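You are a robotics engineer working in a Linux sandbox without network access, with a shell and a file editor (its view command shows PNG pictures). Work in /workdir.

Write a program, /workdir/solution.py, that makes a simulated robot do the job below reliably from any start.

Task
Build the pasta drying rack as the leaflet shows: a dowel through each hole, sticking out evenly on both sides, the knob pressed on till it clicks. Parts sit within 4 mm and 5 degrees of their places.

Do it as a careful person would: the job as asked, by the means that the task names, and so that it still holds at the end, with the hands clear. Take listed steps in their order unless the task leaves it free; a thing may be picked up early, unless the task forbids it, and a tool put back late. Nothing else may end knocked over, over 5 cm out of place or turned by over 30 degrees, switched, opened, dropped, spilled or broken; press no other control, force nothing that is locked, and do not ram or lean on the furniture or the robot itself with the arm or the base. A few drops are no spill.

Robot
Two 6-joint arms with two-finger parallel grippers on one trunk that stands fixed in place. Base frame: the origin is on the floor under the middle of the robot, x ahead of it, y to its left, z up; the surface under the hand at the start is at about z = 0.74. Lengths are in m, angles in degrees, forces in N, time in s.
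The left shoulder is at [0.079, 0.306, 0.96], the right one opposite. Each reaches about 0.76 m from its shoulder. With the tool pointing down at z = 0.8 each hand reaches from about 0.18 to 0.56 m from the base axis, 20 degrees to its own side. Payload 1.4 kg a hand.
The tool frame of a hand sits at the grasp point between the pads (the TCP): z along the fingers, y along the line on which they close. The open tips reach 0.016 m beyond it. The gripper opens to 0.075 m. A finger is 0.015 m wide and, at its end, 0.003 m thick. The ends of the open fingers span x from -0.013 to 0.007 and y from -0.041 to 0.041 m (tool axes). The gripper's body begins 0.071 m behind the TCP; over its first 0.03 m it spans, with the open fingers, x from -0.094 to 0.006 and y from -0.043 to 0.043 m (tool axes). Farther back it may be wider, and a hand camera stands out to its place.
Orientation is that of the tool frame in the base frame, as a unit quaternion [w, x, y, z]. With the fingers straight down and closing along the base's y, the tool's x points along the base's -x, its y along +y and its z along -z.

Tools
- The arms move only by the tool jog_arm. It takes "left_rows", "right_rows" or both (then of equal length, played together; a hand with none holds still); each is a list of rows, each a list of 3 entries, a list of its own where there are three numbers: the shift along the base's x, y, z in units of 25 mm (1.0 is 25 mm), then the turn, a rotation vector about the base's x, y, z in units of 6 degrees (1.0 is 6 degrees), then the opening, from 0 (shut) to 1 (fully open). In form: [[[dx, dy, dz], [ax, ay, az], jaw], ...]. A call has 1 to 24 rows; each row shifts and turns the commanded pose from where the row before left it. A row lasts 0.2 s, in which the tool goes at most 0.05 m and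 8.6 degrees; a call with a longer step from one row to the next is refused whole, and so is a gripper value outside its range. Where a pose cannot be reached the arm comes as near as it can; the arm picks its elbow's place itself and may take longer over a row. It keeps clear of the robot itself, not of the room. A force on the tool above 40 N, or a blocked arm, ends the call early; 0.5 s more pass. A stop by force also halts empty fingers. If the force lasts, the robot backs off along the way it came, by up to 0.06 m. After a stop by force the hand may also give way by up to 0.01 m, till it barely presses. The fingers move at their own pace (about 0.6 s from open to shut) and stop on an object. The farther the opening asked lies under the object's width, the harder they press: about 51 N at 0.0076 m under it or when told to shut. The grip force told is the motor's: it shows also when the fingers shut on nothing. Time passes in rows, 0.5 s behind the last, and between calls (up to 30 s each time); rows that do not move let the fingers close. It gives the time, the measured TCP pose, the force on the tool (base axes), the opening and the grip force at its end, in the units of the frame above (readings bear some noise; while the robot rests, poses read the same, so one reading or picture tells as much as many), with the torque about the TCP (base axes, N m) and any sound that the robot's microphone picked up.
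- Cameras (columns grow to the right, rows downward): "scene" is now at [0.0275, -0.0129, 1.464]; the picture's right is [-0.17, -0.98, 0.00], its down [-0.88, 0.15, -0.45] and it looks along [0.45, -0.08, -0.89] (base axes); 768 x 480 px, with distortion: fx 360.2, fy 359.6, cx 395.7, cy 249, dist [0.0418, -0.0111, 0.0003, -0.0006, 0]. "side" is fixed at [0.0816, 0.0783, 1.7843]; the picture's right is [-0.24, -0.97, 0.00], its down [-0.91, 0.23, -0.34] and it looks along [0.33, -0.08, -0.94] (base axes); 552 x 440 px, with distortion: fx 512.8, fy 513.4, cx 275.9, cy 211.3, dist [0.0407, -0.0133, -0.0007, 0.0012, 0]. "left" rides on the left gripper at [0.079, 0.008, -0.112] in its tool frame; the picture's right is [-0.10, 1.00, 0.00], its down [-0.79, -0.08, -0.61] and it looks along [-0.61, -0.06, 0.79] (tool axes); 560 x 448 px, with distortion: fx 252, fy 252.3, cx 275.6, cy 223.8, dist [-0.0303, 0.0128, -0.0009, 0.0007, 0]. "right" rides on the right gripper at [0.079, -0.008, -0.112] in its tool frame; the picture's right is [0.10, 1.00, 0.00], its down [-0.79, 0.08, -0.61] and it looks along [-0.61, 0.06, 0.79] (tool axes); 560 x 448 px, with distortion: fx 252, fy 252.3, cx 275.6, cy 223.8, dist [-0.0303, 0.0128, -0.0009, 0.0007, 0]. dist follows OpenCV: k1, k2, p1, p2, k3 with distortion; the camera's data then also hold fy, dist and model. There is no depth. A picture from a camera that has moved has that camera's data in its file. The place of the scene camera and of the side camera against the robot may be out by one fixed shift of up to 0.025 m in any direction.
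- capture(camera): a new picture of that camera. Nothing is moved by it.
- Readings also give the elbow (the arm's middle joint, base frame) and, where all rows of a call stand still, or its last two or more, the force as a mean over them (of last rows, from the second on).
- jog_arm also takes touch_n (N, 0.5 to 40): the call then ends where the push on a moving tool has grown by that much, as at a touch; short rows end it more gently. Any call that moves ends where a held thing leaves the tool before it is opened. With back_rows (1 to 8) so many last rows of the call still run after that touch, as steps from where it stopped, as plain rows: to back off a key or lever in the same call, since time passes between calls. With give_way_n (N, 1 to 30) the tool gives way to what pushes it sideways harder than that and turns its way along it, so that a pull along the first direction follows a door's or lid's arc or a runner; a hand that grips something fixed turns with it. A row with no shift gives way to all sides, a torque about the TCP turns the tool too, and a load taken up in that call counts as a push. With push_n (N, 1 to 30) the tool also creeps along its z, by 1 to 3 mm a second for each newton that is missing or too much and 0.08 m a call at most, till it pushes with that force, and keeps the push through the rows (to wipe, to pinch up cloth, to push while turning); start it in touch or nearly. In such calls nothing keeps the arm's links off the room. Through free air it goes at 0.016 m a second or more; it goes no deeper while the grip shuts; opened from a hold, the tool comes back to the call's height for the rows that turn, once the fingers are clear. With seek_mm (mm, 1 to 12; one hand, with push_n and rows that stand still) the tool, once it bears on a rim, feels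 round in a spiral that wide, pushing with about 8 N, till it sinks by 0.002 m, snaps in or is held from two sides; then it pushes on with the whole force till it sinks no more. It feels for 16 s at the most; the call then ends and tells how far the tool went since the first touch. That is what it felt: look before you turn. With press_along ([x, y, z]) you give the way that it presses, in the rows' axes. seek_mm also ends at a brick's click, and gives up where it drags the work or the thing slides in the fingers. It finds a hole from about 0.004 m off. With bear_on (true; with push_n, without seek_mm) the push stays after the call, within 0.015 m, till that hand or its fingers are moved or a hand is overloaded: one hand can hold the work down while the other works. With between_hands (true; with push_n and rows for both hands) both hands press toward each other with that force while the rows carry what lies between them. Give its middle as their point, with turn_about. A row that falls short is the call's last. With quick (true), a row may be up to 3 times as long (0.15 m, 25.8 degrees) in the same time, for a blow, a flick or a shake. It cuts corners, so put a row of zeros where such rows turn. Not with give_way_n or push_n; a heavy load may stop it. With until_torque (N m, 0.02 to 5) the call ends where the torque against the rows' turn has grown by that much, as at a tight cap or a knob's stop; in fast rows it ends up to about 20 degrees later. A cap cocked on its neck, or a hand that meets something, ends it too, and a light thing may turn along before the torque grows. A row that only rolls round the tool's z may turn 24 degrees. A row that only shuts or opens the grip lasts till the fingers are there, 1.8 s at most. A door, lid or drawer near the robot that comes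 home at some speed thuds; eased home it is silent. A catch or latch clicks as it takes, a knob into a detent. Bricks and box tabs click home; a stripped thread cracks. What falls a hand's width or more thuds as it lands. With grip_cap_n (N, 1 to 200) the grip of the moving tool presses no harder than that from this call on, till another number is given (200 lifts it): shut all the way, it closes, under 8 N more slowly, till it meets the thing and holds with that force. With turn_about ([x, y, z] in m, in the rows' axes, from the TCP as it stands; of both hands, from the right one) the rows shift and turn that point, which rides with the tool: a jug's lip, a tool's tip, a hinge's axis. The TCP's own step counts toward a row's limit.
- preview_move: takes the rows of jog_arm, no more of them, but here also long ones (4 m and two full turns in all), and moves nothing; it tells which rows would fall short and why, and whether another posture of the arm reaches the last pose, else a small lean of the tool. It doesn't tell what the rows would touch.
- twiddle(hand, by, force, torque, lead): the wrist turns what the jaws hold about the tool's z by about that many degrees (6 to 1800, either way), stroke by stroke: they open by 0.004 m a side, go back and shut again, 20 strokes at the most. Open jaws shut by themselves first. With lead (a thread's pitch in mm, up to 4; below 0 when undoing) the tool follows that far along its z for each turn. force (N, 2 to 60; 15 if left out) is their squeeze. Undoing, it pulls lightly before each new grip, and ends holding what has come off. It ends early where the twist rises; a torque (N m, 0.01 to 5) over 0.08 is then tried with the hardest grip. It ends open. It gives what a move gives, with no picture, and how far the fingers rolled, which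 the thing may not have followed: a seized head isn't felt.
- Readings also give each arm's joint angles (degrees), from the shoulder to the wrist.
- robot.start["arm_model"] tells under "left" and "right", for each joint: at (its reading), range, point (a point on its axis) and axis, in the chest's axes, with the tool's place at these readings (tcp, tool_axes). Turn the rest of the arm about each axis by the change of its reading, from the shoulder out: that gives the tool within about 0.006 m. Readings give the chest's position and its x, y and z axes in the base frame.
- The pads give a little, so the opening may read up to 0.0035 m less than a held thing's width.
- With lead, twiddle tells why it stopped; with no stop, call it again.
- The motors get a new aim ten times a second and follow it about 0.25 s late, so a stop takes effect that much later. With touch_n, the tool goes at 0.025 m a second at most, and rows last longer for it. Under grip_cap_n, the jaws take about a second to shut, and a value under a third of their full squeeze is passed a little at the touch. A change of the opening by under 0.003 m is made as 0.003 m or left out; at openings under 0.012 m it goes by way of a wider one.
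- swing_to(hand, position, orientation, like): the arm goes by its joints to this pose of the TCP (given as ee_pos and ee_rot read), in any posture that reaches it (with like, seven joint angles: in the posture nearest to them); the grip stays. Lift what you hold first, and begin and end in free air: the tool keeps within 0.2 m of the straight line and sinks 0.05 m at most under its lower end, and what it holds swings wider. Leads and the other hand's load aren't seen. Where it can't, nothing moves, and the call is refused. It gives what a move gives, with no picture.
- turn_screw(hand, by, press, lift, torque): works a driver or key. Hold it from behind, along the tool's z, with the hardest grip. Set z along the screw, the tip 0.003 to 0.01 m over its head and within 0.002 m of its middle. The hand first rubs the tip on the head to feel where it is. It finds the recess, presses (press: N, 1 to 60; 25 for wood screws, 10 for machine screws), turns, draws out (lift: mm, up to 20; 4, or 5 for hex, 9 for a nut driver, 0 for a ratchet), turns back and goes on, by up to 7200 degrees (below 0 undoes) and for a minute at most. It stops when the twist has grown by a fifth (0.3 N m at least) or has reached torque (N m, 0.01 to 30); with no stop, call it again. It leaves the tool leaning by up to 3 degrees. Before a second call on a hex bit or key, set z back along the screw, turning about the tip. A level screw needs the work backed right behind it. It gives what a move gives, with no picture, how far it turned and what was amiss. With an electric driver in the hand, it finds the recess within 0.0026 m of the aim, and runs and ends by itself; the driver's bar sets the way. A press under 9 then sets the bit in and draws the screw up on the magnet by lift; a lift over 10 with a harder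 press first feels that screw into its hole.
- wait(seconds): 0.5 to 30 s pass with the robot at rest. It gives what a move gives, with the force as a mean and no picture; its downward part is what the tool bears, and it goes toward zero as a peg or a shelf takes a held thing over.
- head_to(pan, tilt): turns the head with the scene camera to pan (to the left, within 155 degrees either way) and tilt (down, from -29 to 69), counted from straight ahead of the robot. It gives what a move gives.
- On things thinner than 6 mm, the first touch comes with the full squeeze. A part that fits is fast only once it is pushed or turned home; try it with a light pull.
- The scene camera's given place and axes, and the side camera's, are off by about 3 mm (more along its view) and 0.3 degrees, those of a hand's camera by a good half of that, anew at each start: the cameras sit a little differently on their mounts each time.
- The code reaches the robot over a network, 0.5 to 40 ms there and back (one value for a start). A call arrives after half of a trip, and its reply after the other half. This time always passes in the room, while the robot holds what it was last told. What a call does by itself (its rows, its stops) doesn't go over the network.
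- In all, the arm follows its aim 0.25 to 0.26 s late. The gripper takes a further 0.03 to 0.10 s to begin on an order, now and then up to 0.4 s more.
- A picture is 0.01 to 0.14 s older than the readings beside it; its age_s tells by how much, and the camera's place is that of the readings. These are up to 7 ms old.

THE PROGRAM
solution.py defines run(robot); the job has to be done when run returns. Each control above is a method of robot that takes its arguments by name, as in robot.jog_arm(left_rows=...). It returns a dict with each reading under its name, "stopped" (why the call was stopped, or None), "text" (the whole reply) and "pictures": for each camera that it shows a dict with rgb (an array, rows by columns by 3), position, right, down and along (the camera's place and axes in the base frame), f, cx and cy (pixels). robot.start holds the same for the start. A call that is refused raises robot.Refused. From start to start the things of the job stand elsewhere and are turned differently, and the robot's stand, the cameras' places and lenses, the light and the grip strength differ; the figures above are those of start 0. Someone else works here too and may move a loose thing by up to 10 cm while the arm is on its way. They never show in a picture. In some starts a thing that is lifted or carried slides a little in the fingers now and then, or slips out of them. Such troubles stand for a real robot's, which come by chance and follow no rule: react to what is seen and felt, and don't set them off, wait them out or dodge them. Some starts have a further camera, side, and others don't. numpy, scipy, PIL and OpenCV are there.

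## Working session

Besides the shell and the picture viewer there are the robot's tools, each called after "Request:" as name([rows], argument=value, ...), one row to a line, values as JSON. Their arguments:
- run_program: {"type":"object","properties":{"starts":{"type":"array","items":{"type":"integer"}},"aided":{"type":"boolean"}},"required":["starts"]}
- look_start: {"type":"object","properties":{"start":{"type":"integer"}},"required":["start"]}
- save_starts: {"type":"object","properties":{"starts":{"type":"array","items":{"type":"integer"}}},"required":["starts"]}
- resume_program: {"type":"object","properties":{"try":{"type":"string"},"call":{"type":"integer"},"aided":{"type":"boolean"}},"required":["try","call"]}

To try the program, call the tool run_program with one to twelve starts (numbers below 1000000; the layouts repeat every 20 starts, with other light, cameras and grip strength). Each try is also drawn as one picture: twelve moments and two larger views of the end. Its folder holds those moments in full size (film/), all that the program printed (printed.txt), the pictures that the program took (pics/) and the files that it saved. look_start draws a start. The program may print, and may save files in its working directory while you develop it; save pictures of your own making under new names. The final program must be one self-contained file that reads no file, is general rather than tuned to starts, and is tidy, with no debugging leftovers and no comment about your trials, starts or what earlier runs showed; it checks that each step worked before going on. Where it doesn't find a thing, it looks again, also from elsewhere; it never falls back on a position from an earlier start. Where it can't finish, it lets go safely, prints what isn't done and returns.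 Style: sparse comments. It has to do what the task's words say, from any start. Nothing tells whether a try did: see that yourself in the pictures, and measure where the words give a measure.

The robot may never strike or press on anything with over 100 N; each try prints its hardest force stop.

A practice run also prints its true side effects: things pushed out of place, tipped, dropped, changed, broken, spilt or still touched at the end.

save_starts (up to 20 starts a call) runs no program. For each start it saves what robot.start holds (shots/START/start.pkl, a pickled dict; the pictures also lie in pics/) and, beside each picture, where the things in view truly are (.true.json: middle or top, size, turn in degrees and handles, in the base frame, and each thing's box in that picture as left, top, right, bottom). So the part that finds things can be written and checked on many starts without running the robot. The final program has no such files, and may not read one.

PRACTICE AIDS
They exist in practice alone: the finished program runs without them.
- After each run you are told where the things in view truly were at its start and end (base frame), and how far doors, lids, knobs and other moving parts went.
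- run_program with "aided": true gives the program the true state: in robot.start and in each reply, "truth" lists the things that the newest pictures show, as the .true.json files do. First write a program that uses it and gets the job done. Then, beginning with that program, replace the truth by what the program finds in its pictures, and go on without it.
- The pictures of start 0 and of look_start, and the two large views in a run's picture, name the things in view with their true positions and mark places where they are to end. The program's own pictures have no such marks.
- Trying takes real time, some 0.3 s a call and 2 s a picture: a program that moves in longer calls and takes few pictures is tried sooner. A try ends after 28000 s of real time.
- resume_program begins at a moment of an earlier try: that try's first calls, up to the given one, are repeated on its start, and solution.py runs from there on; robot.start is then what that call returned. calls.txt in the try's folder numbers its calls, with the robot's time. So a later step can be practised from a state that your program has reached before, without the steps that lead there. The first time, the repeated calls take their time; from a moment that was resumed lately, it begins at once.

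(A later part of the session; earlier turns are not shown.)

```bash
cd /workdir; sed -n 212,240p src/b_vision.py; cat src/c_find.py src/d_arm.py
```

```text
        dark = (1 - ramp(top, 95, 120)) * (1 - ramp(a + b, 0.22, 0.32))
        light = ramp(top, 90, 120) * (1 - ramp(abs(a - 0.02) + abs(b - 0.07), 0.11, 0.19))
        self.log, self.kinds = log, np.dstack([wood, pale, red, dark, light]).astype(np.float32)

    def project(self, P):
        C = apply(inv(self.eye.world), P)
        z = np.maximum(C[..., 2], 1e-3)
        x, y = C[..., 0] / z, C[..., 1] / z
        k1, k2, p1, p2, k3 = self.dist
        r2 = np.minimum(x * x + y * y, 2.5)
        s = 1 + r2 * (k1 + r2 * (k2 + r2 * k3))
        return np.stack([x * s + 2 * p1 * x * y + p2 * (r2 + 2 * x * x),
                         y * s + p1 * (r2 + 2 * y * y) + 2 * p2 * x * y], -1) * self.f + self.c

    def rays(self, uv):
        K = np.array([[self.f[0], 0, self.c[0]], [0, self.f[1], self.c[1]], [0, 0, 1]])
        n = cv2.undistortPoints(np.array(uv, float).reshape(-1, 1, 2), K, self.dist)[:, 0]
        return unit(np.c_[n, np.ones(len(n))] @ self.eye.world[:3, :3].T)

    def sees(self, P, margin=-0.004):
        return sight(self.eye.place, P, self.beads) > margin

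    def blocked(self, P, other, behind=False):
        """Whether the other body hides the points, or, if asked, stands behind them in the picture."""
        eye, back = self.eye.place, inv(other.world)
        margin = 0.0008 + 1.2 * norm(other.place - eye) / self.f[0]
        return other.shape.hides(apply(back, eye), apply(back, P + 3 * behind * (P - eye)), margin)

    def within(self, uv, border=0):


# ---------------------------------------------------------------- finding parts on the table

CELL = 0.002
GRID = np.stack(np.meshgrid(np.arange(380) * CELL + 0.1, np.arange(600) * CELL - 0.6, indexing='ij'), -1)
LYING = np.array([[0, 0, 1], [0, -1, 0], [1, 0, 0.0]])
NEARBY = 0.035 * np.array([[x, y, 0] for x in range(-3, 4) for y in range(-3, 4) if x * x + y * y < 11])
LEAFLET_TOP, LEAFLET_LEAN = 1.005, 29


def plane(z):
    return np.dstack([GRID, np.full(GRID.shape[:2], z)])


def white_balance(pic):
    """The gains that give the table top its usual colour."""
    view = View(pic, Body(camera_pose(pic)), None)
    uv = view.project(plane(TABLE)[50:250:3, 100:500:3])
    rgb = view.sample(view.rgb, uv)[view.within(uv)]
    rgb = rgb[(rgb.max(1) > 110) & (rgb.max(1) < 250) & (rgb.max(1) < 1.33 * rgb.min(1))]
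    if len(rgb) < 200:
        return 1.0
    gain = np.array([205, 201, 184]) / np.median(rgb, 0)
    return gain * np.clip(gain[1], 0.9, 1.15) / gain[1]


def top_view(view, z, bodies=()):
    """The colour classes as seen from above at this height, and where neither arms nor the bodies hide them."""
    P, eye = plane(z), view.eye.place
    uv, coarse = view.project(P), P[::2, ::2].reshape(-1, 3)
    free = view.sees(coarse)
    for body in bodies:
        back = inv(body.world)
        free &= ~body.shape.hides(apply(back, eye), apply(back, coarse), 0.003)
    free = np.kron(free.reshape(P[::2, ::2].shape[:2]), np.ones((2, 2), bool))
    known = free & view.within(uv) & ((P - eye) @ view.eye.world[:3, 2] > 0.05)
    return view.sample(view.kinds, uv), known.astype(np.float32)


def outside(P, half, yaw):
    d = abs(P @ turn(Z, yaw)[:2, :2]) - half
    return norm(np.maximum(d, 0), axis=-1) + np.minimum(d.max(-1), 0)


def matches(inner, outer, known, half, border, yaws, count):
    """The best places (score, xy, yaw) for a rectangle of one class with a border of another on both sides."""
    def share(image, kernel, caution):
        kernel = (kernel / kernel.sum()).astype(np.float32)
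        part, seen = (cv2.filter2D(m, -1, kernel, borderType=cv2.BORDER_CONSTANT) for m in (image * known, known))
        return part / (seen + caution * (1 - seen))

    n = int((norm(half) + border[1]) / CELL) + 1
    P = np.stack(np.meshgrid(*[np.arange(-n, n + 1) * CELL] * 2, indexing='ij'), -1)
    best, angle = np.zeros(known.shape, np.float32), np.zeros(known.shape)
    for yaw in yaws:
        d = outside(P, half, yaw)
        side = (d > border[0]) & (d < border[1]) & (P @ turn(Z, yaw)[:2, 1] > 0)
        score = share(inner, ramp(-d, -CELL / 2, CELL / 2), 0.5) * share(outer, side, 0.1) * share(outer, side[::-1, ::-1], 0.1)
        angle[score > best], best = yaw, np.maximum(score, best)
    found = []
    for _ in range(count):
        k = np.unravel_index(best.argmax(), best.shape)
        found.append((float(best[k]), GRID[k], angle[k]))
        best[outside(GRID - GRID[k], np.multiply(half, 1.6), angle[k]) < 0.006] = 0
    return found


def guesses(view, shape, count, bodies):
    """Likely loose parts of this shape besides the known bodies; each guess lists the ways in which it may lie."""
    z, colour, half, border, step, least = {FOOT: (0.762, WOOD, FOOT_HALF, (0.014, 0.028), 5, 0.52),
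                                            POST: (0.758, WOOD, (0.136, POST_HALF), (0.008, 0.022), 2.5, 0.4),
                                            DOWEL: (0.757, PALE, (DOWEL_HALF, 0.004), (0.004, 0.012), 1.5, 0.4),
                                            KNOB: (0.756, RED, (0.011, 0.011), (0.01, 0.02), 180, 0.5)}[shape]
    kinds, known = top_view(view, z, bodies)
    inner, known = kinds[..., colour] * (1 - kinds[..., LIGHT]), known * (1 - kinds[..., DARK])
    outer = np.maximum(kinds[..., LIGHT], kinds[..., WOOD if shape is DOWEL else LIGHT])
    for score, xy, yaw in matches(inner, outer, known, half, border, np.arange(0, 180, step), count):
        T = pose(turn(Z, yaw), [*xy, {FOOT: TABLE, POST: TABLE + POST_HALF}.get(shape, z)])
        if score < least:
            return
        if shape is POST:
            yield [T @ spin(Z, end) @ pose(LYING) @ spin(Z, roll) @ shift(-s * Z)
                   for end in (0, 180) for roll in (0, 90) for s in (0.128, 0.144)]
        else:
            yield T @ shift(np.outer([0, -0.016, 0.016], X)) if shape is DOWEL else [T]


def find_leaflet(view):
    """The pose of the leaflet's foot line, from its upper edge."""
    kinds, known = top_view(view, LEAFLET_TOP)
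    known *= (abs(GRID[..., 1]) < 0.45) & (GRID[..., 0] > 0.5)
    paper = kinds[..., LIGHT] * view.sample(ramp(view.rgb.max(2), 125, 150), view.project(plane(LEAFLET_TOP)))
    score, xy, yaw = matches(paper, 1 - paper, known, (0.05, 0.21), (0.0, 0.02), np.arange(-6, 6.1), 1)[0]
    run = (LEAFLET_TOP - TABLE) * np.tan(rad(LEAFLET_LEAN))
    return score, pose(turn(Z, yaw), [*xy, TABLE]) @ shift((0.045 - run) * X)


# ---------------------------------------------------------------- arms

OPENING = 0.075
PARKED = rad([-50, -10, 115, 60, 90, 0])
LEVERS = np.array([0.45, 0.45, 0.4, 0.25, 0.2, 0.15])
STIFFNESS = np.array([330, 330, 450, 13, 13, 13])
FINGER = np.array([[-0.003, 0.002, 0.006, 0.009], [-0.006, 0.002, -0.008, 0.012], [-0.014, 0.004, -0.026, 0.017],
                   [-0.012, 0.010, -0.048, 0.018], [-0.04, 0.008, -0.05, 0.018], [-0.012, 0.014, -0.068, 0.02],
                   [-0.046, 0.014, -0.068, 0.02], [-0.078, 0.012, -0.068, 0.02]])
FINGERTIPS = [0, 1, len(FINGER), len(FINGER) + 1]
PALM = np.array([[x, y, -0.082, 0.022] for x in (-0.015, -0.073) for y in (-0.033, 0, 0.033)]
                + [[-0.044, 0, z, 0.034] for z in (-0.11, -0.145, -0.185)])
STALK = np.array([[x, 0, -0.125, 0.011] for x in (0.0, 0.02, 0.04, 0.06)] + [[0.085, 0, -0.12, 0.022]])
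LINKS = [(4, 4, 0, 0.042), (3, 3, 0, 0.045), (2, 2, 0, 0.065), (1, 2, 0.7, 0.05),
         (2, 3, 0.25, 0.048), (2, 3, 0.5, 0.048), (2, 3, 0.75, 0.048)]
SHOULDER = [(0, 0, 0, 0.052), (1, 1, 0, 0.05), (1, 2, 0.17, 0.045), (1, 2, 0.35, 0.045)]
UPPER_ARM = [(1, 2, s, 0.055) for s in np.arange(0, 1, 0.125)]


class Trouble(Exception):
    pass


class Slipped(Trouble):
    pass


def travel(a, b):
    return norm((a - b) * LEVERS, axis=-1)


def hand_beads(width):
    finger = FINGER + [0, width / 2, 0, 0]
    return np.vstack([finger, finger * [1, -1, 1, 1], PALM])


def carried(T, beads):
    P = apply(T, beads[:, :3])
    return np.concatenate([P, np.broadcast_to(beads[:, 3:], P.shape[:-1] + (1,))], -1)


def strung(P, links):
    """Spheres between the joints' points."""
    return np.stack([np.insert(P[..., a, :] * (1 - s) + P[..., b, :] * s, 3, r, -1) for a, b, s, r in links], -2)


def headroom(beads):
    """Height above whatever may lie on the table."""
    return (beads[..., 2] - beads[..., 3]).min(-1) - TABLE - 0.03


class Obstacles:
    """The solids of some bodies, and spheres."""

    def __init__(self, bodies, beads=()):
        solids = [(b.world, *s) for b in bodies for s in b.shape.solids]
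        back = inv([T @ shift((lo + hi) / 2) for T, lo, hi, _ in solids]).astype(np.float32)
        self.R, self.p = back[:, :3, :3].transpose(2, 1, 0).reshape(3, -1), back[:, :3, 3].T
        self.half = np.array([(hi - lo) / 2 for _, lo, hi, _ in solids], np.float32).T
        self.radius, self.beads = np.array([s[3] for s in solids], np.float32), np.array(beads, np.float32)

    def distance(self, beads):
        P = beads[..., :3].reshape(-1, 3).astype(np.float32)
        d = abs((P @ self.R).reshape(len(P), *self.p.shape) + self.p) - self.half
        out = np.maximum(d, 0)
        d = (np.sqrt((out * out).sum(1)) + np.minimum(d.max(1), 0) - self.radius).min(1)
        if len(self.beads):
            c = self.beads[:, :3]
            apart = np.sqrt(np.maximum((P * P).sum(1)[:, None] - 2 * P @ c.T + (c * c).sum(1), 0))
            d = np.minimum(d, (apart - self.beads[:, 3]).min(1) - 0.012)
        return (d.reshape(beads.shape[:-1]) - beads[..., 3]).min(-1)


class Arm:
    def __init__(self, rig, side, reply):
        self.rig, self.side, belief = rig, side, rig.belief
        self.chain = Chain(reply['arm_model'][side], reply['chest position'])
        self.flange = belief.forget(Flange(self.chain), np.diag(rad([0.9, 0.9, 0.9, 2.0, 2.0, 2.0]) ** 2))
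        self.hand = belief.forget(Body(np.eye(4), self.flange), spread(0.9, 0.2))
        self.told = None
        self.read(reply)
        self.mount = inv(self.told) @ camera_pose(reply['pictures'][side])
        self.eye = belief.forget(Body(self.mount.copy(), self.hand), spread(1.5, 0.2))
        self.aim, self.jaw, self.balks = self.told, self.width, []

    def read(self, reply):
        w, *v = reply[self.side + '_ee_rot']
        self.width = reply[self.side + '_width']
        self.update(pose(Rotation.from_quat([*v, w]).as_matrix(), reply[self.side + '_ee_pos']))

    def update(self, told):
        """Play and sag are learnt from pictures, but hold only near where they were seen."""
        if self.told is not None:
            d = gap(told, self.told)
            way = norm(d[:3]) + 0.2 * norm(d[3:])
            keep = np.exp(-way / 0.12) * (1 - 0.05 * ramp(way, 0.0005, 0.002))
            self.hand.T = nudge(np.eye(4), keep * gap(self.hand.T, np.eye(4)))
            self.rig.belief.fade(self.hand, keep, (1 - keep ** 2) * spread(0.9, 0.2))
        self.told = told
        self.flange.q = self.chain.inverse(told)
        self.flange.step(0.0)

    @property
    def T(self):
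        return self.hand.world

    @property
    def q(self):
        return self.flange.q

    @property
    def other(self):
        return self.rig.arms[self is self.rig.arms[0]]

    @property
    def load(self):
        return next((b for b in self.rig.parts if b.parent is self.hand), None)

    def joints(self, T):
        """The joint readings at which the hand truly has this pose."""
        return self.chain.inverse(T @ inv(self.hand.T)) - self.flange.offsets

    def error(self, T):
        return gap(self.chain.forward(self.joints(T))[0], self.told)

    def beads(self, q, width=None, loaded=True):
        """Spheres that fill the arm and what it holds."""
        T, P, _ = self.chain.forward(q + self.flange.offsets)
        own = [hand_beads(self.width if width is None else width), STALK]
        own += [carried(inv(self.T) @ b.world, b.shape.beads) for b in self.rig.things if loaded and b.rides_on(self.hand)]
        return np.concatenate([carried(T @ self.hand.T, np.vstack(own)), strung(P, LINKS)], -2)

    def bulk(self):
        """Spheres round the whole arm as it stands, without its load."""
        P = self.chain.forward(self.q + self.flange.offsets)[1]
        return np.vstack([self.beads(self.q, loaded=False), strung(P, UPPER_ARM)])

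    def tuck(self, q, width):
        """The room between the hand and the robot's own body, which the robot reckons from the readings."""
        T, P, _ = self.chain.forward(q)
        hand, shoulder = carried(T, np.vstack([hand_beads(width), STALK[-1:]])), strung(P, SHOULDER)[..., None, :]
        apart = norm(hand[..., None, :, :3] - shoulder[..., :3], axis=-1) - hand[..., None, :, 3] - shoulder[..., 3]
        return np.minimum(apart.min((-1, -2)), self.rig.trunk.distance(hand) - 0.005)

    def obstacles(self, skip=(), beads=()):
        return Obstacles([b for b in self.rig.standing + self.rig.fixtures if b not in skip and not b.rides_on(self.hand)], beads)

    def comfort(self, T, obstacles, width, loaded=False):
        """Degrees or millimetres to spare at the worst pose of each sequence; the fingertips may go close."""
        Q = self.joints(T)
        spare = self.chain.margin(Q).min(-1) - 4
        for q in self.balks:
            spare = np.minimum(spare, 1 + 250 * travel(Q, q).min(-1))
        good = spare > 0
        if good.any():
            beads = self.beads(Q[good], width, loaded)
            beads[..., FINGERTIPS, 3] -= 0.008
            room = np.minimum(obstacles.distance(beads), 2 * self.tuck(Q[good], width))
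            spare[good] = np.minimum(spare[good], 1000 * room.min(-1))
        return 30 * np.tanh(spare / 30)

    def rows(self, aims):
        steps = gap(np.array(aims), np.array([self.aim, *aims[:-1]]))
        jaw = min(self.jaw / OPENING, 1.0)
        return {self.side + '_rows': [[(d[:3] / 0.025).tolist(), (deg(d[3:]) / 6).tolist(), jaw] for d in steps]}

    def reaches(self, aims):
        with suppress(self.rig.robot.Refused):
            return 'fall short' not in self.rig.robot.preview_move(**self.rows(aims[::-(len(aims) // 24 + 1)][::-1]))['text']

    def play(self, aims, rest=2):
        """Send the arm through these commanded poses, one row each."""
        aims = list(aims) + [[self.aim, *aims][-1]] * rest
        for k in range(0, len(aims), 24):
            reply = self.rig.call('jog_arm', **self.rows(aims[k:k + 24]))
            stopped = reply['stopped'] or 'out of reach' in reply['text'] and 'out of reach'
            self.aim = self.told if stopped else aims[k:k + 24][-1]
            self.rig.feel()
            if stopped:
                self.balks.append(self.q)
                raise Trouble(f'the {self.side} arm was stopped: {stopped}')

    def shift(self, d, pace=0.02, rest=2):
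        d = np.r_[d, np.zeros(6 - len(d))]
        n = int(max(norm(d[:3]) / pace, norm(d[3:]) / min(6 * pace, rad(7)))) + 1
        self.play([nudge(self.aim, d * k / n) for k in range(1, n + 1)], rest)

    def line(self, T, pace=0.012):
        self.shift(self.error(T), pace)

    def settle(self, T, within=0.0012):
        self.line(T)
        for _ in range(3):
            d = self.error(T)
            if norm(d[:3]) > 0.009:
                raise Trouble(f'something is in the way of the {self.side} hand')
            if norm(d[:3]) > within or norm(d[3:]) > 6 * within:
                self.shift(d, rest=1)

    def twist(self, move):
        """Shift the held dowel while rolling it to and fro, which eases it through a tight hole."""
        def rolled(part, degrees):
            return shift(np.multiply.outer(part, move)) @ self.load.world @ spin(X, degrees) @ inv(self.load.T)

        angles, cycles = np.outer([-1, 1], [7, 12, 17, 22]), int(norm(move) / 0.012) + 1
        obstacles = self.obstacles(beads=self.other.bulk())
        free = self.comfort(rolled([0, 1], angles.reshape(-1, 1)), obstacles, self.width).reshape(2, -1) > 0
        left, right = np.maximum((abs(angles) * free.cumprod(1)).max(1), 4)
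        t = np.linspace(0, 1, 20 * cycles + 1)[1:]
        wave = np.interp(np.sin(2 * np.pi * cycles * t), [-1, 0, 1], [-left, 0, right])
        self.play(nudge(self.aim, self.error(rolled(t, wave))))

    def grip(self, width):
        self.jaw = width
        try:
            self.play([])
        except Slipped:
            raise
        except Trouble:
            self.play([])

    def bear(self, force, steady):
        """Add to the force on what the hand holds, by bending the soft joints, and keep it over the steady pose."""
        q = self.chain.inverse(self.aim) + force @ self.chain.jacobian(self.q)[:3] / STIFFNESS
        drift = gap(steady, self.told) * [1, 1, 0, 1, 1, 1]
        self.shift(gap(self.chain.forward(q)[0], self.aim) + 0.6 * drift, 0.004, 1)

    def route(self, goal, clearance):
        """Joint-space waypoints to the goal that keep clear of everything, or None."""
        obstacles, ends = self.obstacles(beads=self.other.bulk()), np.array([self.q, goal])

        def room(Q):
            width = max(self.width, self.jaw)
            beads = self.beads(Q, width)
            return np.stack([obstacles.distance(beads), headroom(beads), self.tuck(Q, width) + 0.005], -1)

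        def clear(Q):
            need = np.minimum(clearance, (at_ends - 0.002 + 0.12 * travel(Q[:, None], ends)[..., None]).min(1))
            return (room(Q) >= need).all(1)

        def free(a, b):
            return clear(np.linspace(a, b, int(travel(a, b) / 0.012) + 2)).all()

        at_ends = room(ends)
        if at_ends[1, 0] < min(at_ends[0, 0], -0.01) or self.chain.margin(goal) < 1:
            return None
        if free(*ends):
            return [goal]
        rng, first, last = self.rig.rng, [], []
        for scatter in (0.25, 0.5):
            T = self.chain.forward(ends)[0][rng.integers(2, size=300)]
            away = rng.normal(size=(300, 3)) * 0.15 * scatter + 0.05 * Z - T[:, :3, 2] * rng.uniform(0, 0.12, (300, 1))
            vias = ends[0] + rng.uniform(size=(500, 1)) * (goal - ends[0]) + rng.normal(size=(500, 6)) * scatter
            vias = np.vstack([self.chain.inverse(shift(away) @ T), vias + rad([0, -15, -5, 0, 0, 0])])
            vias = vias[self.chain.margin(vias) > 4]
            vias = vias[clear(vias)]
            vias = vias[np.argsort(travel(vias[:, None], ends).sum(1))]
            for via in np.vstack([vias[:80], vias[80::4]]):
                a, b = free(ends[0], via), free(via, goal)
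                if a and b:
                    return [via, goal]
                pairs = [(via, q) for q in last if a] + [(p, via) for p in first if b]
                for p, q in sorted(pairs, key=lambda pair: travel(*pair))[:6]:
                    if free(p, q):
                        return [p, q, goal]
                first, last = first + [via] * int(a), last + [via] * int(b)
        return None

    def trace(self, path):
        aims, start = [], self.chain.inverse(self.aim)
        for end in path:
            n, excess = 0, 2
            while excess > 1:
                n = max(n + 1, int(n * excess))
                leg = self.chain.forward(np.linspace(start, end, n + 1))[0]
                steps = gap(leg[1:], leg[:-1])
                excess = max(norm(steps[:, :3], axis=1).max() / 0.035, norm(steps[:, 3:], axis=1).max() / rad(8))
            aims, start = aims + list(leg[1:]) + [leg[-1]], end
        return aims

    def go(self, goal):
        """Move through free air to a pose or to joint angles."""
        goal = self.joints(goal) if goal.ndim == 2 else goal
        for clearance in (0.022, 0.04, 0.011):
            path = self.route(goal, clearance)
            if path and self.reaches(aims := self.trace(path)):
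                return self.play(aims)
        self.balks.append(goal)
        raise Trouble(f'there is no free way for the {self.side} arm')

    def park(self):
        if self.load is None and travel(self.q, PARKED) > 0.03:
            self.go(PARKED)

    def back_off(self):
        """Get clear of what is near, by the straight move that leaves most room."""
        ways = unit(np.array([Z, X + 0.6 * Z, -self.T[:3, 2], Z - self.T[:3, 2]]))
        moves = ways[:, None] * np.array([0.04, 0.02])[:, None]
        T = shift(moves.reshape(-1, 1, 3) * [[0.5], [1]]) @ self.T
        obstacles = self.obstacles(beads=self.other.bulk())
        ease = self.comfort(T.reshape(-1, 1, 4, 4), obstacles, self.width, True).reshape(-1, 2).sum(1)
        self.shift(moves.reshape(-1, 3)[np.argmax(ease + 3 * np.repeat(ways[:, 2], 2))])

    def viewpoints(self, points, near, far, sweep=(), count=9000):
        """Free postures in which this hand's camera sees all the points, and the camera's places in them."""
        rng, points = self.rig.rng, np.atleast_2d(points)
        toward = unit(rng.normal(size=(count, 3)) * [1, 1, 0.7] + 0.5 * unit(points[0] - self.chain.base) - 0.7 * Z)
        side = unit(np.cross(Z, toward))
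        R = np.stack([np.cross(side, toward), side, toward], -1) @ turn(Z, rng.normal(size=count) * 70)
        R = R @ turn(Y, rng.uniform(6, 50, count)) @ turn(X, rng.uniform(-25, 25, count))
        eyes = points.mean(0) - toward * rng.uniform(near, far, (count, 1))
        T = pose(R, eyes - R @ self.eye.T[:3, 3])
        Q, C = self.joints(T), apply(inv(T @ self.eye.T), points)
        keep = (self.chain.margin(Q) > 8) & (abs(C[..., :2]) < C[..., 2:] * [0.95, 0.78]).all((1, 2))
        Q, T, eyes, other = Q[keep], T[keep], eyes[keep], self.other.bulk()
        keep = (sight(self.eye.T[:3, 3], apply(inv(T), points), hand_beads(OPENING)) > 0.003).all(1)
        keep &= (sight(eyes, points, other) > 0).all(1)
        Q, eyes = Q[keep], eyes[keep]
        beads = self.beads(Q, OPENING)
        keep = (self.obstacles(beads=np.vstack([other, *sweep])).distance(beads) > 0.025) & (headroom(beads) > 0.01)
        keep &= self.tuck(Q, OPENING) > 0.01
        if keep.sum() < 25 and count < 30000:
            return self.viewpoints(points, near, 1.1 * far, sweep, 4 * count)
        return Q[keep], eyes[keep]

    def visit(self, Q, score):
        """Go to the best of these postures that can be got to."""
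        self.jaw = OPENING
        for k in np.argsort(-score)[:6]:
            try:
                self.go(Q[k])
                return k
            except Slipped:
                raise
            except Trouble:
                continue
        raise Trouble(f'the {self.side} camera has no place to look from')
```

```bash
cd /workdir; cat src/e_rig.py
```

```text
# ---------------------------------------------------------------- the robot and what it knows of the table

Handling = namedtuple('Handling', 'name grasps turns opening width way tip depth')


def grasps_from_above(places, tilts, depth, yaws=(0,)):
    return np.array([shift(place) @ spin(Z, yaw) @ spin(Y, -tilt) @ pose(DOWN) @ shift([0.003, 0, -depth])
                     for place in places for yaw in yaws for tilt in tilts])


POST_GRASPS = grasps_from_above(np.outer([0.098, 0.118, 0.146, 0.166], X), range(-25, 6, 5), 0.002)
HANDLING = {
    FOOT: Handling('foot', grasps_from_above([[0, (FOOT_HALF[1] + MORTISE_HALF[1]) / 2, 0.023]], range(-20, 21, 10), 0.009, (0, 180)),
                   spin(Z, [0, 180]), 0.067, FOOT_HALF[1] - MORTISE_HALF[1], -Z, np.zeros(3), 0.0),
    POST: Handling('post', np.concatenate([spin(Z, roll) @ pose(LYING.T) @ POST_GRASPS for roll in (0, 90, 180, 270)]),
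                   spin(Z, [0]), 0.055, 2 * POST_HALF, -Z, np.zeros(3), TENON),
    DOWEL: Handling('dowel', grasps_from_above([-0.112 * X], range(-40, 41, 10), 0.004, (0, 180)),
                    spin(Z, [0, 180]), 0.03, 2 * DOWEL_RADIUS, X, DOWEL_HALF * X, DOWEL_HALF + POST_HALF),
    KNOB: Handling('knob', grasps_from_above([0 * X], (0, 10, 20, 25, 30, 35, 40, 45), 0.005),
                   spin(Z, np.arange(0, 360, 15)), 0.055, 2 * KNOB_RADIUS, -Z, -KNOB_RADIUS * Z, PIN)}


def fixture(lo, hi, T=np.eye(4)):
    shape = Shape()
    shape.solids = [(np.array(lo, float), np.array(hi, float), 0.0)]
    return Body(T, shape=shape)


def doubtful(found, least=0.45):
    return [b for b, (hits, in_sight) in found.items() if in_sight >= 10 and hits < (least - 0.2 * (b.shape is KNOB)) * in_sight]


class Rig:
    def __init__(self, robot):
        self.robot, self.belief, self.rng = robot, Belief(), np.random.default_rng(0)
        self.parts = [self.belief.forget(Body(np.eye(4), None, shape), spread(0, 0))
                      for shape in [FOOT, POST, KNOB] + [DOWEL] * len(HOLES)]
        self.foot, self.post, self.knob, *self.dowels = self.parts
        self.missing, self.untouched, self.holes = list(self.parts), set(self.parts), [None] * len(HOLES)
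        self.fixtures = [fixture([-1, -2, 0], [2, 2, TABLE]), fixture([-0.3, -0.43, 0.795], [0.158, 0.43, 0.862]),
                         fixture([-0.05, -0.04, 0.8], [0.05, 0.04, 1.5])]
        self.trunk = Obstacles(self.fixtures[1:])
        self.gains = {name: white_balance(pic) for name, pic in robot.start['pictures'].items()}
        self.arms = [Arm(self, side, robot.start) for side in ('left', 'right')]
        self.scene_eye, self.sounds = None, []

    @property
    def things(self):
        """The parts whose places are known."""
        return [b for b in self.parts if not any(b is m or b.rides_on(m) for m in self.missing)]

    @property
    def rack(self):
        return [b for b in self.parts if b.rides_on(self.foot)]

    @property
    def standing(self):
        """What the arms must avoid: a rack that has shifted still stands near its old place."""
        return self.things + ([self.foot] + self.rack if self.rack and self.foot in self.missing else [])

    def lose(self, body):
        if body not in self.missing:
            self.missing.append(body)
        self.untouched.discard(body)
        self.holes = [None if dowel is body else dowel for dowel in self.holes]
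        body.T, body.parent = body.world, None

    def call(self, name, **arguments):
        try:
            reply = getattr(self.robot, name)(**arguments)
        except self.robot.Refused as refusal:
            raise Trouble(f'{name} was refused: {refusal}')
        for arm in self.arms:
            arm.read(reply)
        self.sounds.append(str(reply.get('heard', '')))
        return reply

    def feel(self):
        for arm in self.arms:
            body = arm.load
            if body and arm.width < 0.6 * HANDLING[body.shape].width:
                self.lose(body)
                raise Slipped(f'the {HANDLING[body.shape].name} slipped out of the {arm.side} hand')

    def picture(self, arm=None):
        name = arm.side if arm else 'scene'
        pic = self.robot.capture(camera=name)['pictures'][name]
        if arm:
            arm.update(camera_pose(pic) @ inv(arm.mount))
        elif self.scene_eye is None:
            self.scene_eye = self.belief.forget(Body(camera_pose(pic)), spread(12, 0.35))
        beads = [carried(a.T, hand_beads(a.width)) if a is arm else a.bulk() for a in self.arms]
        return View(pic, arm.eye if arm else self.scene_eye, np.vstack(beads), self.gains[name])

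    def slacken(self, body, mm, degrees):
        """Allow for a held body having slid in the fingers."""
        B = np.eye(6)
        B[:3, 3:] = -skew(body.T[:3, 3])
        self.belief.loosen(body, B @ spread(mm, degrees) @ B.T)

    def jostle(self, much=1):
        """Allow for the rack having been touched."""
        self.belief.loosen(self.foot, much ** 2 * spread([1.2, 1.2, 0.05], [0.1, 0.1, 0.5]))
        if self.post.parent is self.foot:
            self.belief.loosen(self.post, spread(0.1, [0.8, 0.8, 0.4]))

    def unsettle(self, body, much=1):
        """Allow for a body having shifted in the ways that are open to it."""
        if body.parent is None:
            self.belief.loosen(body, much ** 2 * spread([2, 2, 0.1], [0.05, 0.05, 1]))
        elif body.parent is self.foot:
            self.jostle(1.5 * much)
        elif body.parent is self.post:
            self.belief.loosen(body, spread([1.5 * much, 0.3, 0.3], [0, 0.8, 0.8], body.T[:3, :3]))
        else:
            self.slacken(body, much * np.array([2, 0.5, 2]), much * np.array([0.5, 1.5, 0.7]))

    def observe(self, views, bodies, sliding=()):
        """Learn from the views; gives the bodies that aren't where believed. The sliding ones may have moved lengthwise."""
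        belief, bodies = self.belief, [b for b in bodies if b in self.things]
        prior, found = belief.save(), belief.fit(views, bodies, self.things)
        for much, least in ((1, 0.75), (4, 0.45)):
            weak, first = doubtful(found, least), belief.save()
            if weak:
                belief.restore(prior)
                for body in weak:
                    self.unsettle(body, much)
                wider, again = belief.save(), belief.fit(views, bodies, self.things)
                if sum(again[b][0] - found[b][0] * (1.08 if b in weak else 1) for b in bodies) > 3:
                    prior, found = wider, again
                else:
                    belief.restore(first)
        astray = doubtful(found)
        long = [b for b in bodies if b.shape.spine and b not in astray and (b.parent is None or b in sliding)]
        slides = {b: overshoot(views, b, self.things) or b.parent is self.post and creep(views[0], b, self.things) for b in long}
        slid = {b: apply(b.T, d * b.shape.spine[0]) for b, d in slides.items() if d}
        if astray or slid:
            belief.restore(prior)
            for body, origin in slid.items():
                axis = body.shape.spine[0]
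                body.T = body.T @ shift(axis * (apply(inv(body.T), origin) @ axis))
                belief.loosen(body, spread(3 * axis, 0, body.T[:3, :3]))
            belief.fit(views, [b for b in bodies if b not in astray], self.things)
        return astray

    def choose(self, views, body, ways):
        """Try each way in which the body may lie and keep the best, if the views bear it out."""
        best, kept, bodies = -np.inf, None, [body] + [b for b in self.parts if b.rides_on(body)]
        for T in ways:
            with self.belief.supposing():
                body.T = T
                found = self.belief.fit(views, bodies, self.things)
                hits, in_sight = sum(found.values())
                if hits >= 4 and body not in doubtful(found) and 2 * hits - in_sight > best + 1:
                    best, kept = 2 * hits - in_sight, self.belief.save()
        if kept:
            self.belief.restore(kept)
        return kept is not None

    def find(self, view):
        for shape in HANDLING:
            wanted = [b for b in self.missing if b.shape is shape]
            if shape is FOOT and self.rack:
                tries, doubt = [shift(NEARBY) @ self.foot.T], spread([14, 14, 0.3], [0.1, 0.1, 7])
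            else:
                tries, doubt = guesses(view, shape, len(wanted) + 3, self.things), spread([6, 6, 0.6], [0.1, 0.1, 2])
            for ways in tries if wanted else []:
                body, saved = wanted[0], self.belief.save()
                body.T = ways[0]
                self.belief.forget(body, doubt if body in self.untouched or shape is FOOT else spread([7, 7, 6], 2))
                self.belief.tie(body, view.eye)
                self.missing.remove(body)
                if self.choose([view], body, ways):
                    wanted.remove(body)
                else:
                    self.missing.append(body)
                    self.belief.restore(saved)
                if not wanted:
                    break

    def look_around(self):
        """Views of the table: first from the head, then from the hands."""
        for arm in self.arms:
            arm.park()
        yield self.picture()
        for y in (0.05, -0.1, 0.25, -0.3, 0.0, -0.2):
            arm, spot = self.arms[y < 0], np.array([self.rng.uniform(0.3, 0.45), y, TABLE])
            if arm.load is None:
                Q, eyes = arm.viewpoints(spot, 0.36, 0.45)
                arm.visit(Q, unit(eyes - spot)[:, 2])
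                yield self.picture(arm)
                arm.park()

    def survey(self):
        """Check the parts that lie or stand on the table, and find those that are missing."""
        for view in self.look_around():
            loose = [b for b in self.things if b.parent is None]
            for body in loose:
                self.unsettle(body)
            for body in self.observe([view], loose):
                self.lose(body)
            self.find(view)
            if not self.missing:
                return
        raise Trouble('not found: ' + ', '.join(HANDLING[b.shape].name for b in self.missing))

    def calibrate(self):
        """Learn each arm's joint offsets from unlike views of the parts."""
        for arm in self.arms:
            arm.other.park()
            seen = []
            for _ in range(4):
                large = [b for b in (self.foot, self.post) if b in self.things]
                if len(large) < 2:
                    raise Trouble('a part was moved')
                Q, eyes = arm.viewpoints([self.foot.place, apply(self.post.world, 0.14 * Z)], 0.27, 0.36)
                room = np.minimum(arm.obstacles().distance(arm.beads(Q)), headroom(arm.beads(Q)))
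                novelty = np.min([norm(Q - q, axis=1) for q in seen] or [Q[:, 0] * 0], 0)
                seen.append(Q[arm.visit(Q, np.minimum(novelty, 1.3) + unit(eyes - self.foot.place)[:, 2]
                                        + np.minimum(room, 0.06) * 30)])
                view = self.picture(arm)
                for body in self.observe([view], large + [self.knob] if len(seen) == 1 else self.things):
                    if body in large:
                        self.lose(body)

    def furnish(self):
        """Fence off the leaflet, the dowel rests and whatever stands beside the parts."""
        for arm in self.arms:
            arm.park()
        view = self.picture()
        self.observe([view], self.things)
        P = np.vstack([carried(b.world, b.shape.beads) for b in self.things])
        self.area = P[:, :2].min(0), P[:, :2].max(0)
        (_, right), (far, left) = self.area
        score, T = find_leaflet(view)
        if score < 0.15 or T[0, 3] < far - 0.045:
            T = shift([far + 0.01, 0, TABLE])
        self.fixtures += [fixture([0, -0.5, -0.1], [0.1, 0.9, 0.31], T @ spin(Y, LEAFLET_LEAN)),
                          fixture([0, left + 0.085, 0], [1, 1, 0.83]), fixture([0, -1, 0], [1, right - 0.085, 0.83])]
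        self.rests = [fixture([-0.017, -0.02, -0.02], [0.017, 0.02, -0.003], d.world @ shift(end * X))
                      for d in self.dowels for end in (-0.083, 0.083)]
```

```bash
cd /workdir; sed -n 1,330p src/f_job.py
```

```text
# ---------------------------------------------------------------- the job

HOVER, STANDOFF, EVEN = 0.05, 0.02, 0.0026
DIP = 1.6  # degrees; the loose post leans away from a push and would lock on a level dowel
DOWEL_ROLLS = np.outer([-1, 1], range(45, 91, 15)).ravel()
DOWEL_SIGHTS = [(-0.003, 0), (-0.06, 0), (-0.003, -0.03)]
SEATED = shift((FOOT_HEIGHT - TENON) * Z) @ spin(Z, [90, -90])
CAPPED = shift((POST_TOP + KNOB_RADIUS) * Z) @ spin(Z, np.arange(0, 360, 15))
FOOT_RIM = np.array([[*p[:2], z, 0] for p in FOOT.rims[0] if p[2] < 0.001 for z in (0.001, 0.017)])
Plan = namedtuple('Plan', 'comfort arm body turn grasp seat')


def threaded(k):
    """The poses of a dowel in hole k, in the post's frame."""
    along = deg(np.arctan2(*hole_axis(k)[1::-1]))
    return np.concatenate([shift(HOLES[k] * Z) @ spin(Z, along + end) @ spin(Y, DIP) @ spin(X, DOWEL_ROLLS)
                           for end in (0, 180)])


def off_table(T):
    """The hand's pose, raised as far as needed to keep its fingertips off the table."""
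    lowest = apply(T, [[-0.011, 0, 0.016], [0.005, 0, 0.016]])[..., 2].min(-1)
    return shift(np.multiply.outer(np.maximum(TABLE + 0.001 - lowest, 0), Z)) @ T


class Job(Rig):
    def __init__(self, robot):
        super().__init__(robot)
        self.homes, self.clicked, self.first = {}, False, self.arms[0]

    # Planning

    def pick_comfort(self, arm, body):
        """By turn of the body and grasp."""
        how = HANDLING[body.shape]
        T = body.world @ how.turns[:, None] @ how.grasps
        raised = off_table(T)
        ease = arm.comfort(shift(np.outer([0, HOVER / 2, HOVER], Z)) @ raised[:, :, None], arm.obstacles([body]), how.opening)
        return ease - 500 * (raised - T)[..., 2, 3]

    def plan(self, bodies, host, seats, arms=None):
        """The most comfortable way to bring one of the bodies to one of the seats, which are in the host's frame."""
        how, best = HANDLING[bodies[0].shape], (-np.inf, Plan(-99, *[None] * 5))
        strokes = shift(-np.outer(np.linspace(0, how.depth + STANDOFF, 5), how.way))
        path = (host.world @ seats if host else seats)[:, None] @ strokes
        others = [b for b in self.things if b not in bodies and b not in (host, self.foot) and b.parent is not self.post]
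        room = 1000 * Obstacles(others + self.fixtures[1:]).distance(carried(path[:, -1], bodies[0].shape.beads)) + 10
        held = [arm for arm in self.arms if arm.load in bodies]
        for arm in held or arms or self.arms:
            if held:
                bodies, grasps, ease = [arm.load], inv(arm.load.T)[None], np.full((1, 1, 1), 30.0)
            else:
                grasps, ease = how.grasps, np.array([self.pick_comfort(arm, b) for b in bodies])
            obstacles = arm.obstacles(bodies if len(bodies) == 1 else ())
            remote = np.array([[norm(b.place - self.foot.place)] for b in bodies])
            for g in np.flatnonzero(ease.max((0, 1)) > 0):
                T = path @ grasps[g]
                fit = np.minimum(room, arm.comfort(np.concatenate([T, T[:, :1] @ shift(-0.04 * Z)], 1), obstacles, how.opening))
                comfort = np.minimum(fit.max(), 2 * ease[..., g])
                score = 2 * np.minimum(comfort, 15) + 0.4 * (fit.max() + ease[..., g]) - 150 * remote - 99 * (comfort < 0)
                b, t = np.unravel_index(score.argmax(), score.shape)
                if score.max() > best[0]:
                    best = score.max(), Plan(comfort[b, t], arm, bodies[b], how.turns[t], grasps[g], seats[fit.argmax()])
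        return best[1]

    def spare_dowels(self):
        return [d for d in self.dowels if d in self.things and d.parent is not self.post]

    def footing(self, body, T):
        """The room round a body if it lay there; the knob can be moved aside."""
        loose = [b for b in self.things if b.parent is None and b not in (body, self.knob)]
        beads = FOOT_RIM if body is self.foot else body.shape.beads
        return Obstacles(loose + self.fixtures[1:] + self.rests).distance(carried(T, beads))

    def rehearse(self, spot, first, least):
        """The least comfort of building with the foot on that spot and the hands taking turns, this one first."""
        with self.belief.supposing():
            self.knob.T = shift(-Z)
            worst = 30 if spot is self.foot.T else self.plan([self.foot], None, spot @ spin(Z, [0, 180])).comfort
            self.foot.T = spot
            for k in range(-1, len(HOLES)):
                if worst > least:
                    plan = (self.plan([self.post], self.foot, SEATED) if k < 0 else
                            self.plan(self.spare_dowels(), self.post, threaded(k), [first.other if k % 2 else first]))
                    worst = min(worst, plan.comfort)
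                    if plan.body:
                        plan.body.parent, plan.body.T = self.post if k >= 0 else self.foot, plan.seat
        return worst

    def knob_comfort(self, spot, place):
        """How well the knob could be fetched from this place with the finished rack a little nearer than that spot."""
        with self.belief.supposing():
            self.foot.T, self.knob.T = shift(0.012 * unit((place - spot)[:3, 3] * [1, 1, 0])) @ spot, place
            self.post.parent, self.post.T = self.foot, SEATED[0]
            for k, dowel in enumerate(self.dowels):
                dowel.parent, dowel.T = self.post, threaded(k)[0]
            room = 1000 * Obstacles([Body(spot, None, FOOT)]).distance(carried(place, KNOB.beads))
            return min(room, self.plan([self.knob], self.post, CAPPED).comfort) if room > 6 else -99

    def choose_spot(self):
        """Where the foot should stand, with room for the dowels' tails, and the hand for the first dowel."""
        (near, right), (far, left) = self.area
        spots = [self.foot.T]
        for yaw in (45, 135):
            for x in np.arange(max(near + 0.085, 0.27), far, 0.01):
                row = pose(turn(Z, yaw), [[x, y, TABLE] for y in np.arange(right, left, 0.004)])
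                room = self.footing(self.foot, row)
                if room.max() > 0.009:
                    spots.append(row[np.argmax(np.minimum(room, 0.03) - 0.1 * abs(row[:, 1, 3] - (left + right) / 2))])
        best = -np.inf, self.foot.T, self.arms[0]
        for spot in spots:
            bonus = 4 * (spot is self.foot.T) + 4 * (self.knob_comfort(spot, self.knob.T) > 5) - 20 * abs(spot[0, 3] - 0.4)
            for first in self.arms:
                least, most = best[0] - bonus, 18 if spot is self.foot.T else min(18, 9 + 400 * self.footing(self.foot, spot))
                comfort = min(self.rehearse(spot, first, least), most) if least < most else least
                if comfort > least:
                    best = comfort + bonus, spot, first
        return best[1:]

    # Moving parts

    def require(self, bodies):
        for body in bodies:
            if body not in self.things:
                raise Trouble(f'the {HANDLING[body.shape].name} cannot be found')

    def confirm(self, arms, bodies, sliding=()):
        self.require(bodies)
        astray = self.observe([self.picture(arm) for arm in arms], bodies, sliding)
        astray = [b for b in astray if b in sliding or b.shape is not DOWEL or b.parent is not self.post]
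        for body in astray:
            if body.parent is None:
                self.lose(body)
        if astray:
            raise Trouble(f'the {HANDLING[astray[0].shape].name} is not where it was')

    def inspect(self, arm, body, at):
        """Look at a body from two sides."""
        Q, eyes = arm.viewpoints(at, 0.18, 0.28)
        sides, last = unit(eyes - at), unit(arm.eye.place - at)
        for _ in range(2):
            last = sides[arm.visit(Q, np.minimum(norm(sides - last, axis=1), 1) + 0.5 * sides[:, 2] - travel(Q, arm.q))]
            self.confirm([arm], [body])

    def grasp(self, arm, body, where, away):
        """Close the hand on a body, coming in against this direction; where() gives the hand's pose."""
        how, bodies = HANDLING[body.shape], [body] if body.parent is None else [self.foot] + self.rack
        arm.other.park()
        if self.belief.doubt(body, None, where()[:3, 3]) > 0.004:
            self.inspect(arm, body, body.place)
        arm.jaw = how.opening
        arm.go(shift(HOVER * away) @ where())
        if body.parent is None:
            self.unsettle(body, 1.5)
        self.confirm([arm], bodies)
        arm.settle(shift(0.6 * HOVER * away) @ where(), 0.002)
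        self.confirm([arm], bodies)
        try:
            arm.settle(where())
            arm.grip(0)
            if not -0.005 < arm.width - how.width < 0.003:
                raise Trouble(f'the {arm.side} hand missed the {how.name}')
        except Trouble:
            arm.grip(how.opening)
            arm.shift(HOVER * away)
            if body.parent is None:
                self.lose(body)
            raise
        self.homes.setdefault(body, body.T)
        self.untouched.discard(body)
        self.belief.attach(body, arm.hand)
        self.slacken(body, 1, 0.7)

    def pick(self, plan):
        plan.body.T = plan.body.T @ plan.turn
        self.homes.pop(plan.body, None)
        self.grasp(plan.arm, plan.body, lambda: off_table(plan.body.world @ plan.grasp), Z)
        plan.arm.shift(0.02 * Z, 0.01, 0)
        plan.arm.back_off()
        self.unsettle(plan.body)
        self.observe([self.picture(plan.arm), self.picture()], [plan.body])

    def put_down(self, arm, place):
        body, how = arm.load, HANDLING[arm.load.shape]
        arm.go(shift(HOVER * Z) @ place @ inv(body.T))
        self.unsettle(body)
        self.observe([self.picture(arm), self.picture()], [body])
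        arm.settle(shift(0.015 * Z) @ place @ inv(body.T), 0.002)
        arm.line(shift(-0.002 * Z) @ place @ inv(body.T), 0.005)
        body.parent, body.T = None, place
        self.belief.forget(body, spread([3, 3, 0.5], [0.1, 0.1, 2]))
        arm.grip(how.opening)
        arm.shift(HOVER * Z)
        self.confirm([arm], [body])

    def set_aside(self, arm):
        """Put what the hand holds back where it lay, or else on a free place near there."""
        body, home = arm.load, self.homes[arm.load]
        low = shift((TABLE + DOWEL_RADIUS - home[2, 3]) * Z * (body.shape is DOWEL)) @ home
        places = nudge(low, self.rng.normal(size=(2000, 6)) * [0.1, 0.1, 0, 0, 0, 0.6])
        places = np.concatenate([home[None], places[self.footing(body, places) > 0.012]])
        T, obstacles, width = places[:, None] @ inv(body.T), arm.obstacles(), HANDLING[body.shape].opening
        ease = np.minimum(arm.comfort(T, obstacles, width), arm.comfort(shift(HOVER * Z) @ T, obstacles, width, True))
        if ease.max() < 0:
            raise Trouble(f'there is no place to put the {HANDLING[body.shape].name} down')
        self.put_down(arm, places[np.argmax(np.minimum(ease, 10) - 20 * norm(gap(places, home)[:, :3], axis=1))])

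    def empty_hands(self, but=()):
        for arm in self.arms:
            if arm.load and arm.load not in but:
                self.set_aside(arm)

    def fetch(self, bodies, host, seats, rather=None):
        """Get one of the bodies into a hand so that it can reach a seat."""
        if not bodies:
            raise Trouble('no dowel can be found')
        self.require(bodies)
        self.empty_hands(bodies)
        for _ in range(4):
            plan, held = self.plan(bodies, host, seats, rather and [rather]), [arm for arm in self.arms if arm.load in bodies]
            if plan.comfort < 3:
                plan = self.plan(bodies, host, seats)
            if held and plan.comfort > 0:
                return plan
            if held:
                self.set_aside(held[0])
            elif plan.comfort > 0:
                self.pick(plan)
        raise Trouble(f'the {HANDLING[bodies[0].shape].name} cannot be brought to its place')

    def release(self, arm, host):
        body = arm.load
        self.belief.attach(body, host)
        arm.grip(HANDLING[body.shape].opening)
        arm.shift(-0.04 * arm.T[:3, 2], 0.012)
        self.jostle()

    def watch(self, arm, points, way, poses):
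        """Bring the other hand's camera to two places, at right angles round the way in and clear of these poses."""
        eye = arm.other
        Q, places = eye.viewpoints(points, 0.15, 0.32, arm.beads(arm.joints(poses), HANDLING[arm.load.shape].opening))
        sides = unit(places - points[0])
        across = unit(np.cross(sides, way))
        worth = -3 * norm(places - points[0], axis=1) - 2 * (sides @ way + 0.2) ** 2
        for body in self.things:
            if body is not arm.load:
                at, ends = apply(inv(body.world), points[0]), apply(inv(body.world), places)
                worth -= 3 * body.shape.hides(at, ends, 0.004 * (body.shape is DOWEL))
                if body.shape is arm.load.shape:
                    worth -= 0.5 * body.shape.hides(at, 2 * at - ends, 0.007)
        angle = norm(np.cross(across[:, None], across), axis=2)
        k = eye.visit(Q, worth + (worth + 1.5 * angle).max(1, initial=-9) + 0.2 * sides[:, 2] - 0.1 * travel(Q, eye.q))
        yield
        eye.visit(Q, worth + 1.5 * angle[k] - 0.1 * travel(Q, eye.q))
        yield

    def enter(self, plan, host, sights):
        """Line the held body up with its seat and start it in; sights are points to keep in view, from the mouth."""
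        arm, body, how = plan.arm, plan.body, HANDLING[plan.body.shape]
        cameras = [arm.other, arm] if body.shape is KNOB else [arm.other]
        bodies = [body, host] + [self.foot] * (host is self.post)

        def goal(short):
            return host.world @ plan.seat @ shift(-np.multiply.outer(how.depth + short, how.way))

        def miss(short):
            return apply(goal(short), how.tip) - apply(body.world, how.tip)

        def mouth_as_seen():
            return apply(inv(arm.other.eye.world) @ goal(0), how.tip)

        def approach():
            """Bring the tip to the mouth; False if it touched the host on the way."""
            start = mouth_as_seen()
            for _ in range(7):
                arm.shift(miss(0.0025), 0.004)
                self.confirm(cameras, bodies)
                if norm(mouth_as_seen() - start) > 0.0025:
                    return False
                if norm(np.cross(miss(0.0025), way)) < 0.0008 and norm(miss(0.0025)) < 0.002:
                    break
            return True

        def stroke():
            poses = goal(np.linspace(-how.depth, STANDOFF, 5)) @ inv(body.T)
            return np.concatenate([poses, poses[:1] @ shift(-0.04 * Z)])

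        def line_up():
            """Set the body straight before the mouth; False if it turned in the fingers meanwhile."""
            self.unsettle(body)
            self.jostle()
            self.observe([self.picture(arm), self.picture()], bodies, [body])
            self.unsettle(body, 0.7)
            for _ in self.watch(arm, apply(goal(0), how.tip) + np.array([way * a + Z * b for a, b in sights]), way, stroke()):
                self.confirm(cameras, bodies, [body])
                for _ in range(2):
                    if arm.comfort(stroke()[None], arm.obstacles(), how.opening)[0] < -4:
                        raise Trouble(f'the {how.name} sits askew in the {arm.side} hand')
                    if norm(gap(goal(0), body.world)[3:]) > rad(0.7) or norm(miss(0.01)) > 0.004:
                        held = body.T
                        arm.line(goal(0.01) @ inv(held))
                        self.slacken(body, 0.2, 0.15)
                        self.confirm(cameras, bodies, [body])
                        if norm(gap(body.T, held)[3:]) > rad(3):
                            return False
            return True

        def stir_in():
            t, side = np.arange(1, 21)[:, None], unit(np.cross(way, X + Z))
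            stir = np.cos(1.25 * t) * side + np.sin(1.25 * t) * np.cross(way, side)
            arm.play(shift(0.00045 * t * way + 0.0005 * np.minimum(np.minimum(t, 20 - t), 3) * stir) @ arm.aim, 0)
            arm.shift(min(0.011, how.depth / 2) * way, 0.002)
            self.jostle()
            self.slacken(body, 0.2, 0.2)
            self.confirm(cameras, bodies)
            return -miss(0) @ way > min(0.008, how.depth / 2)

        arm.other.park()
        arm.go(goal(STANDOFF) @ inv(body.T))
        for _ in range(3):
            way, start, entered = goal(0)[:3, :3] @ how.way, arm.T, False
            try:
                entered = line_up() and approach() and stir_in()
            finally:
                if arm.load and not entered:
                    retreat = arm.twist if body.shape is DOWEL else arm.shift
                    retreat(min(gap(start, arm.T)[:3] @ way, -0.005) * way)
            if entered:
```

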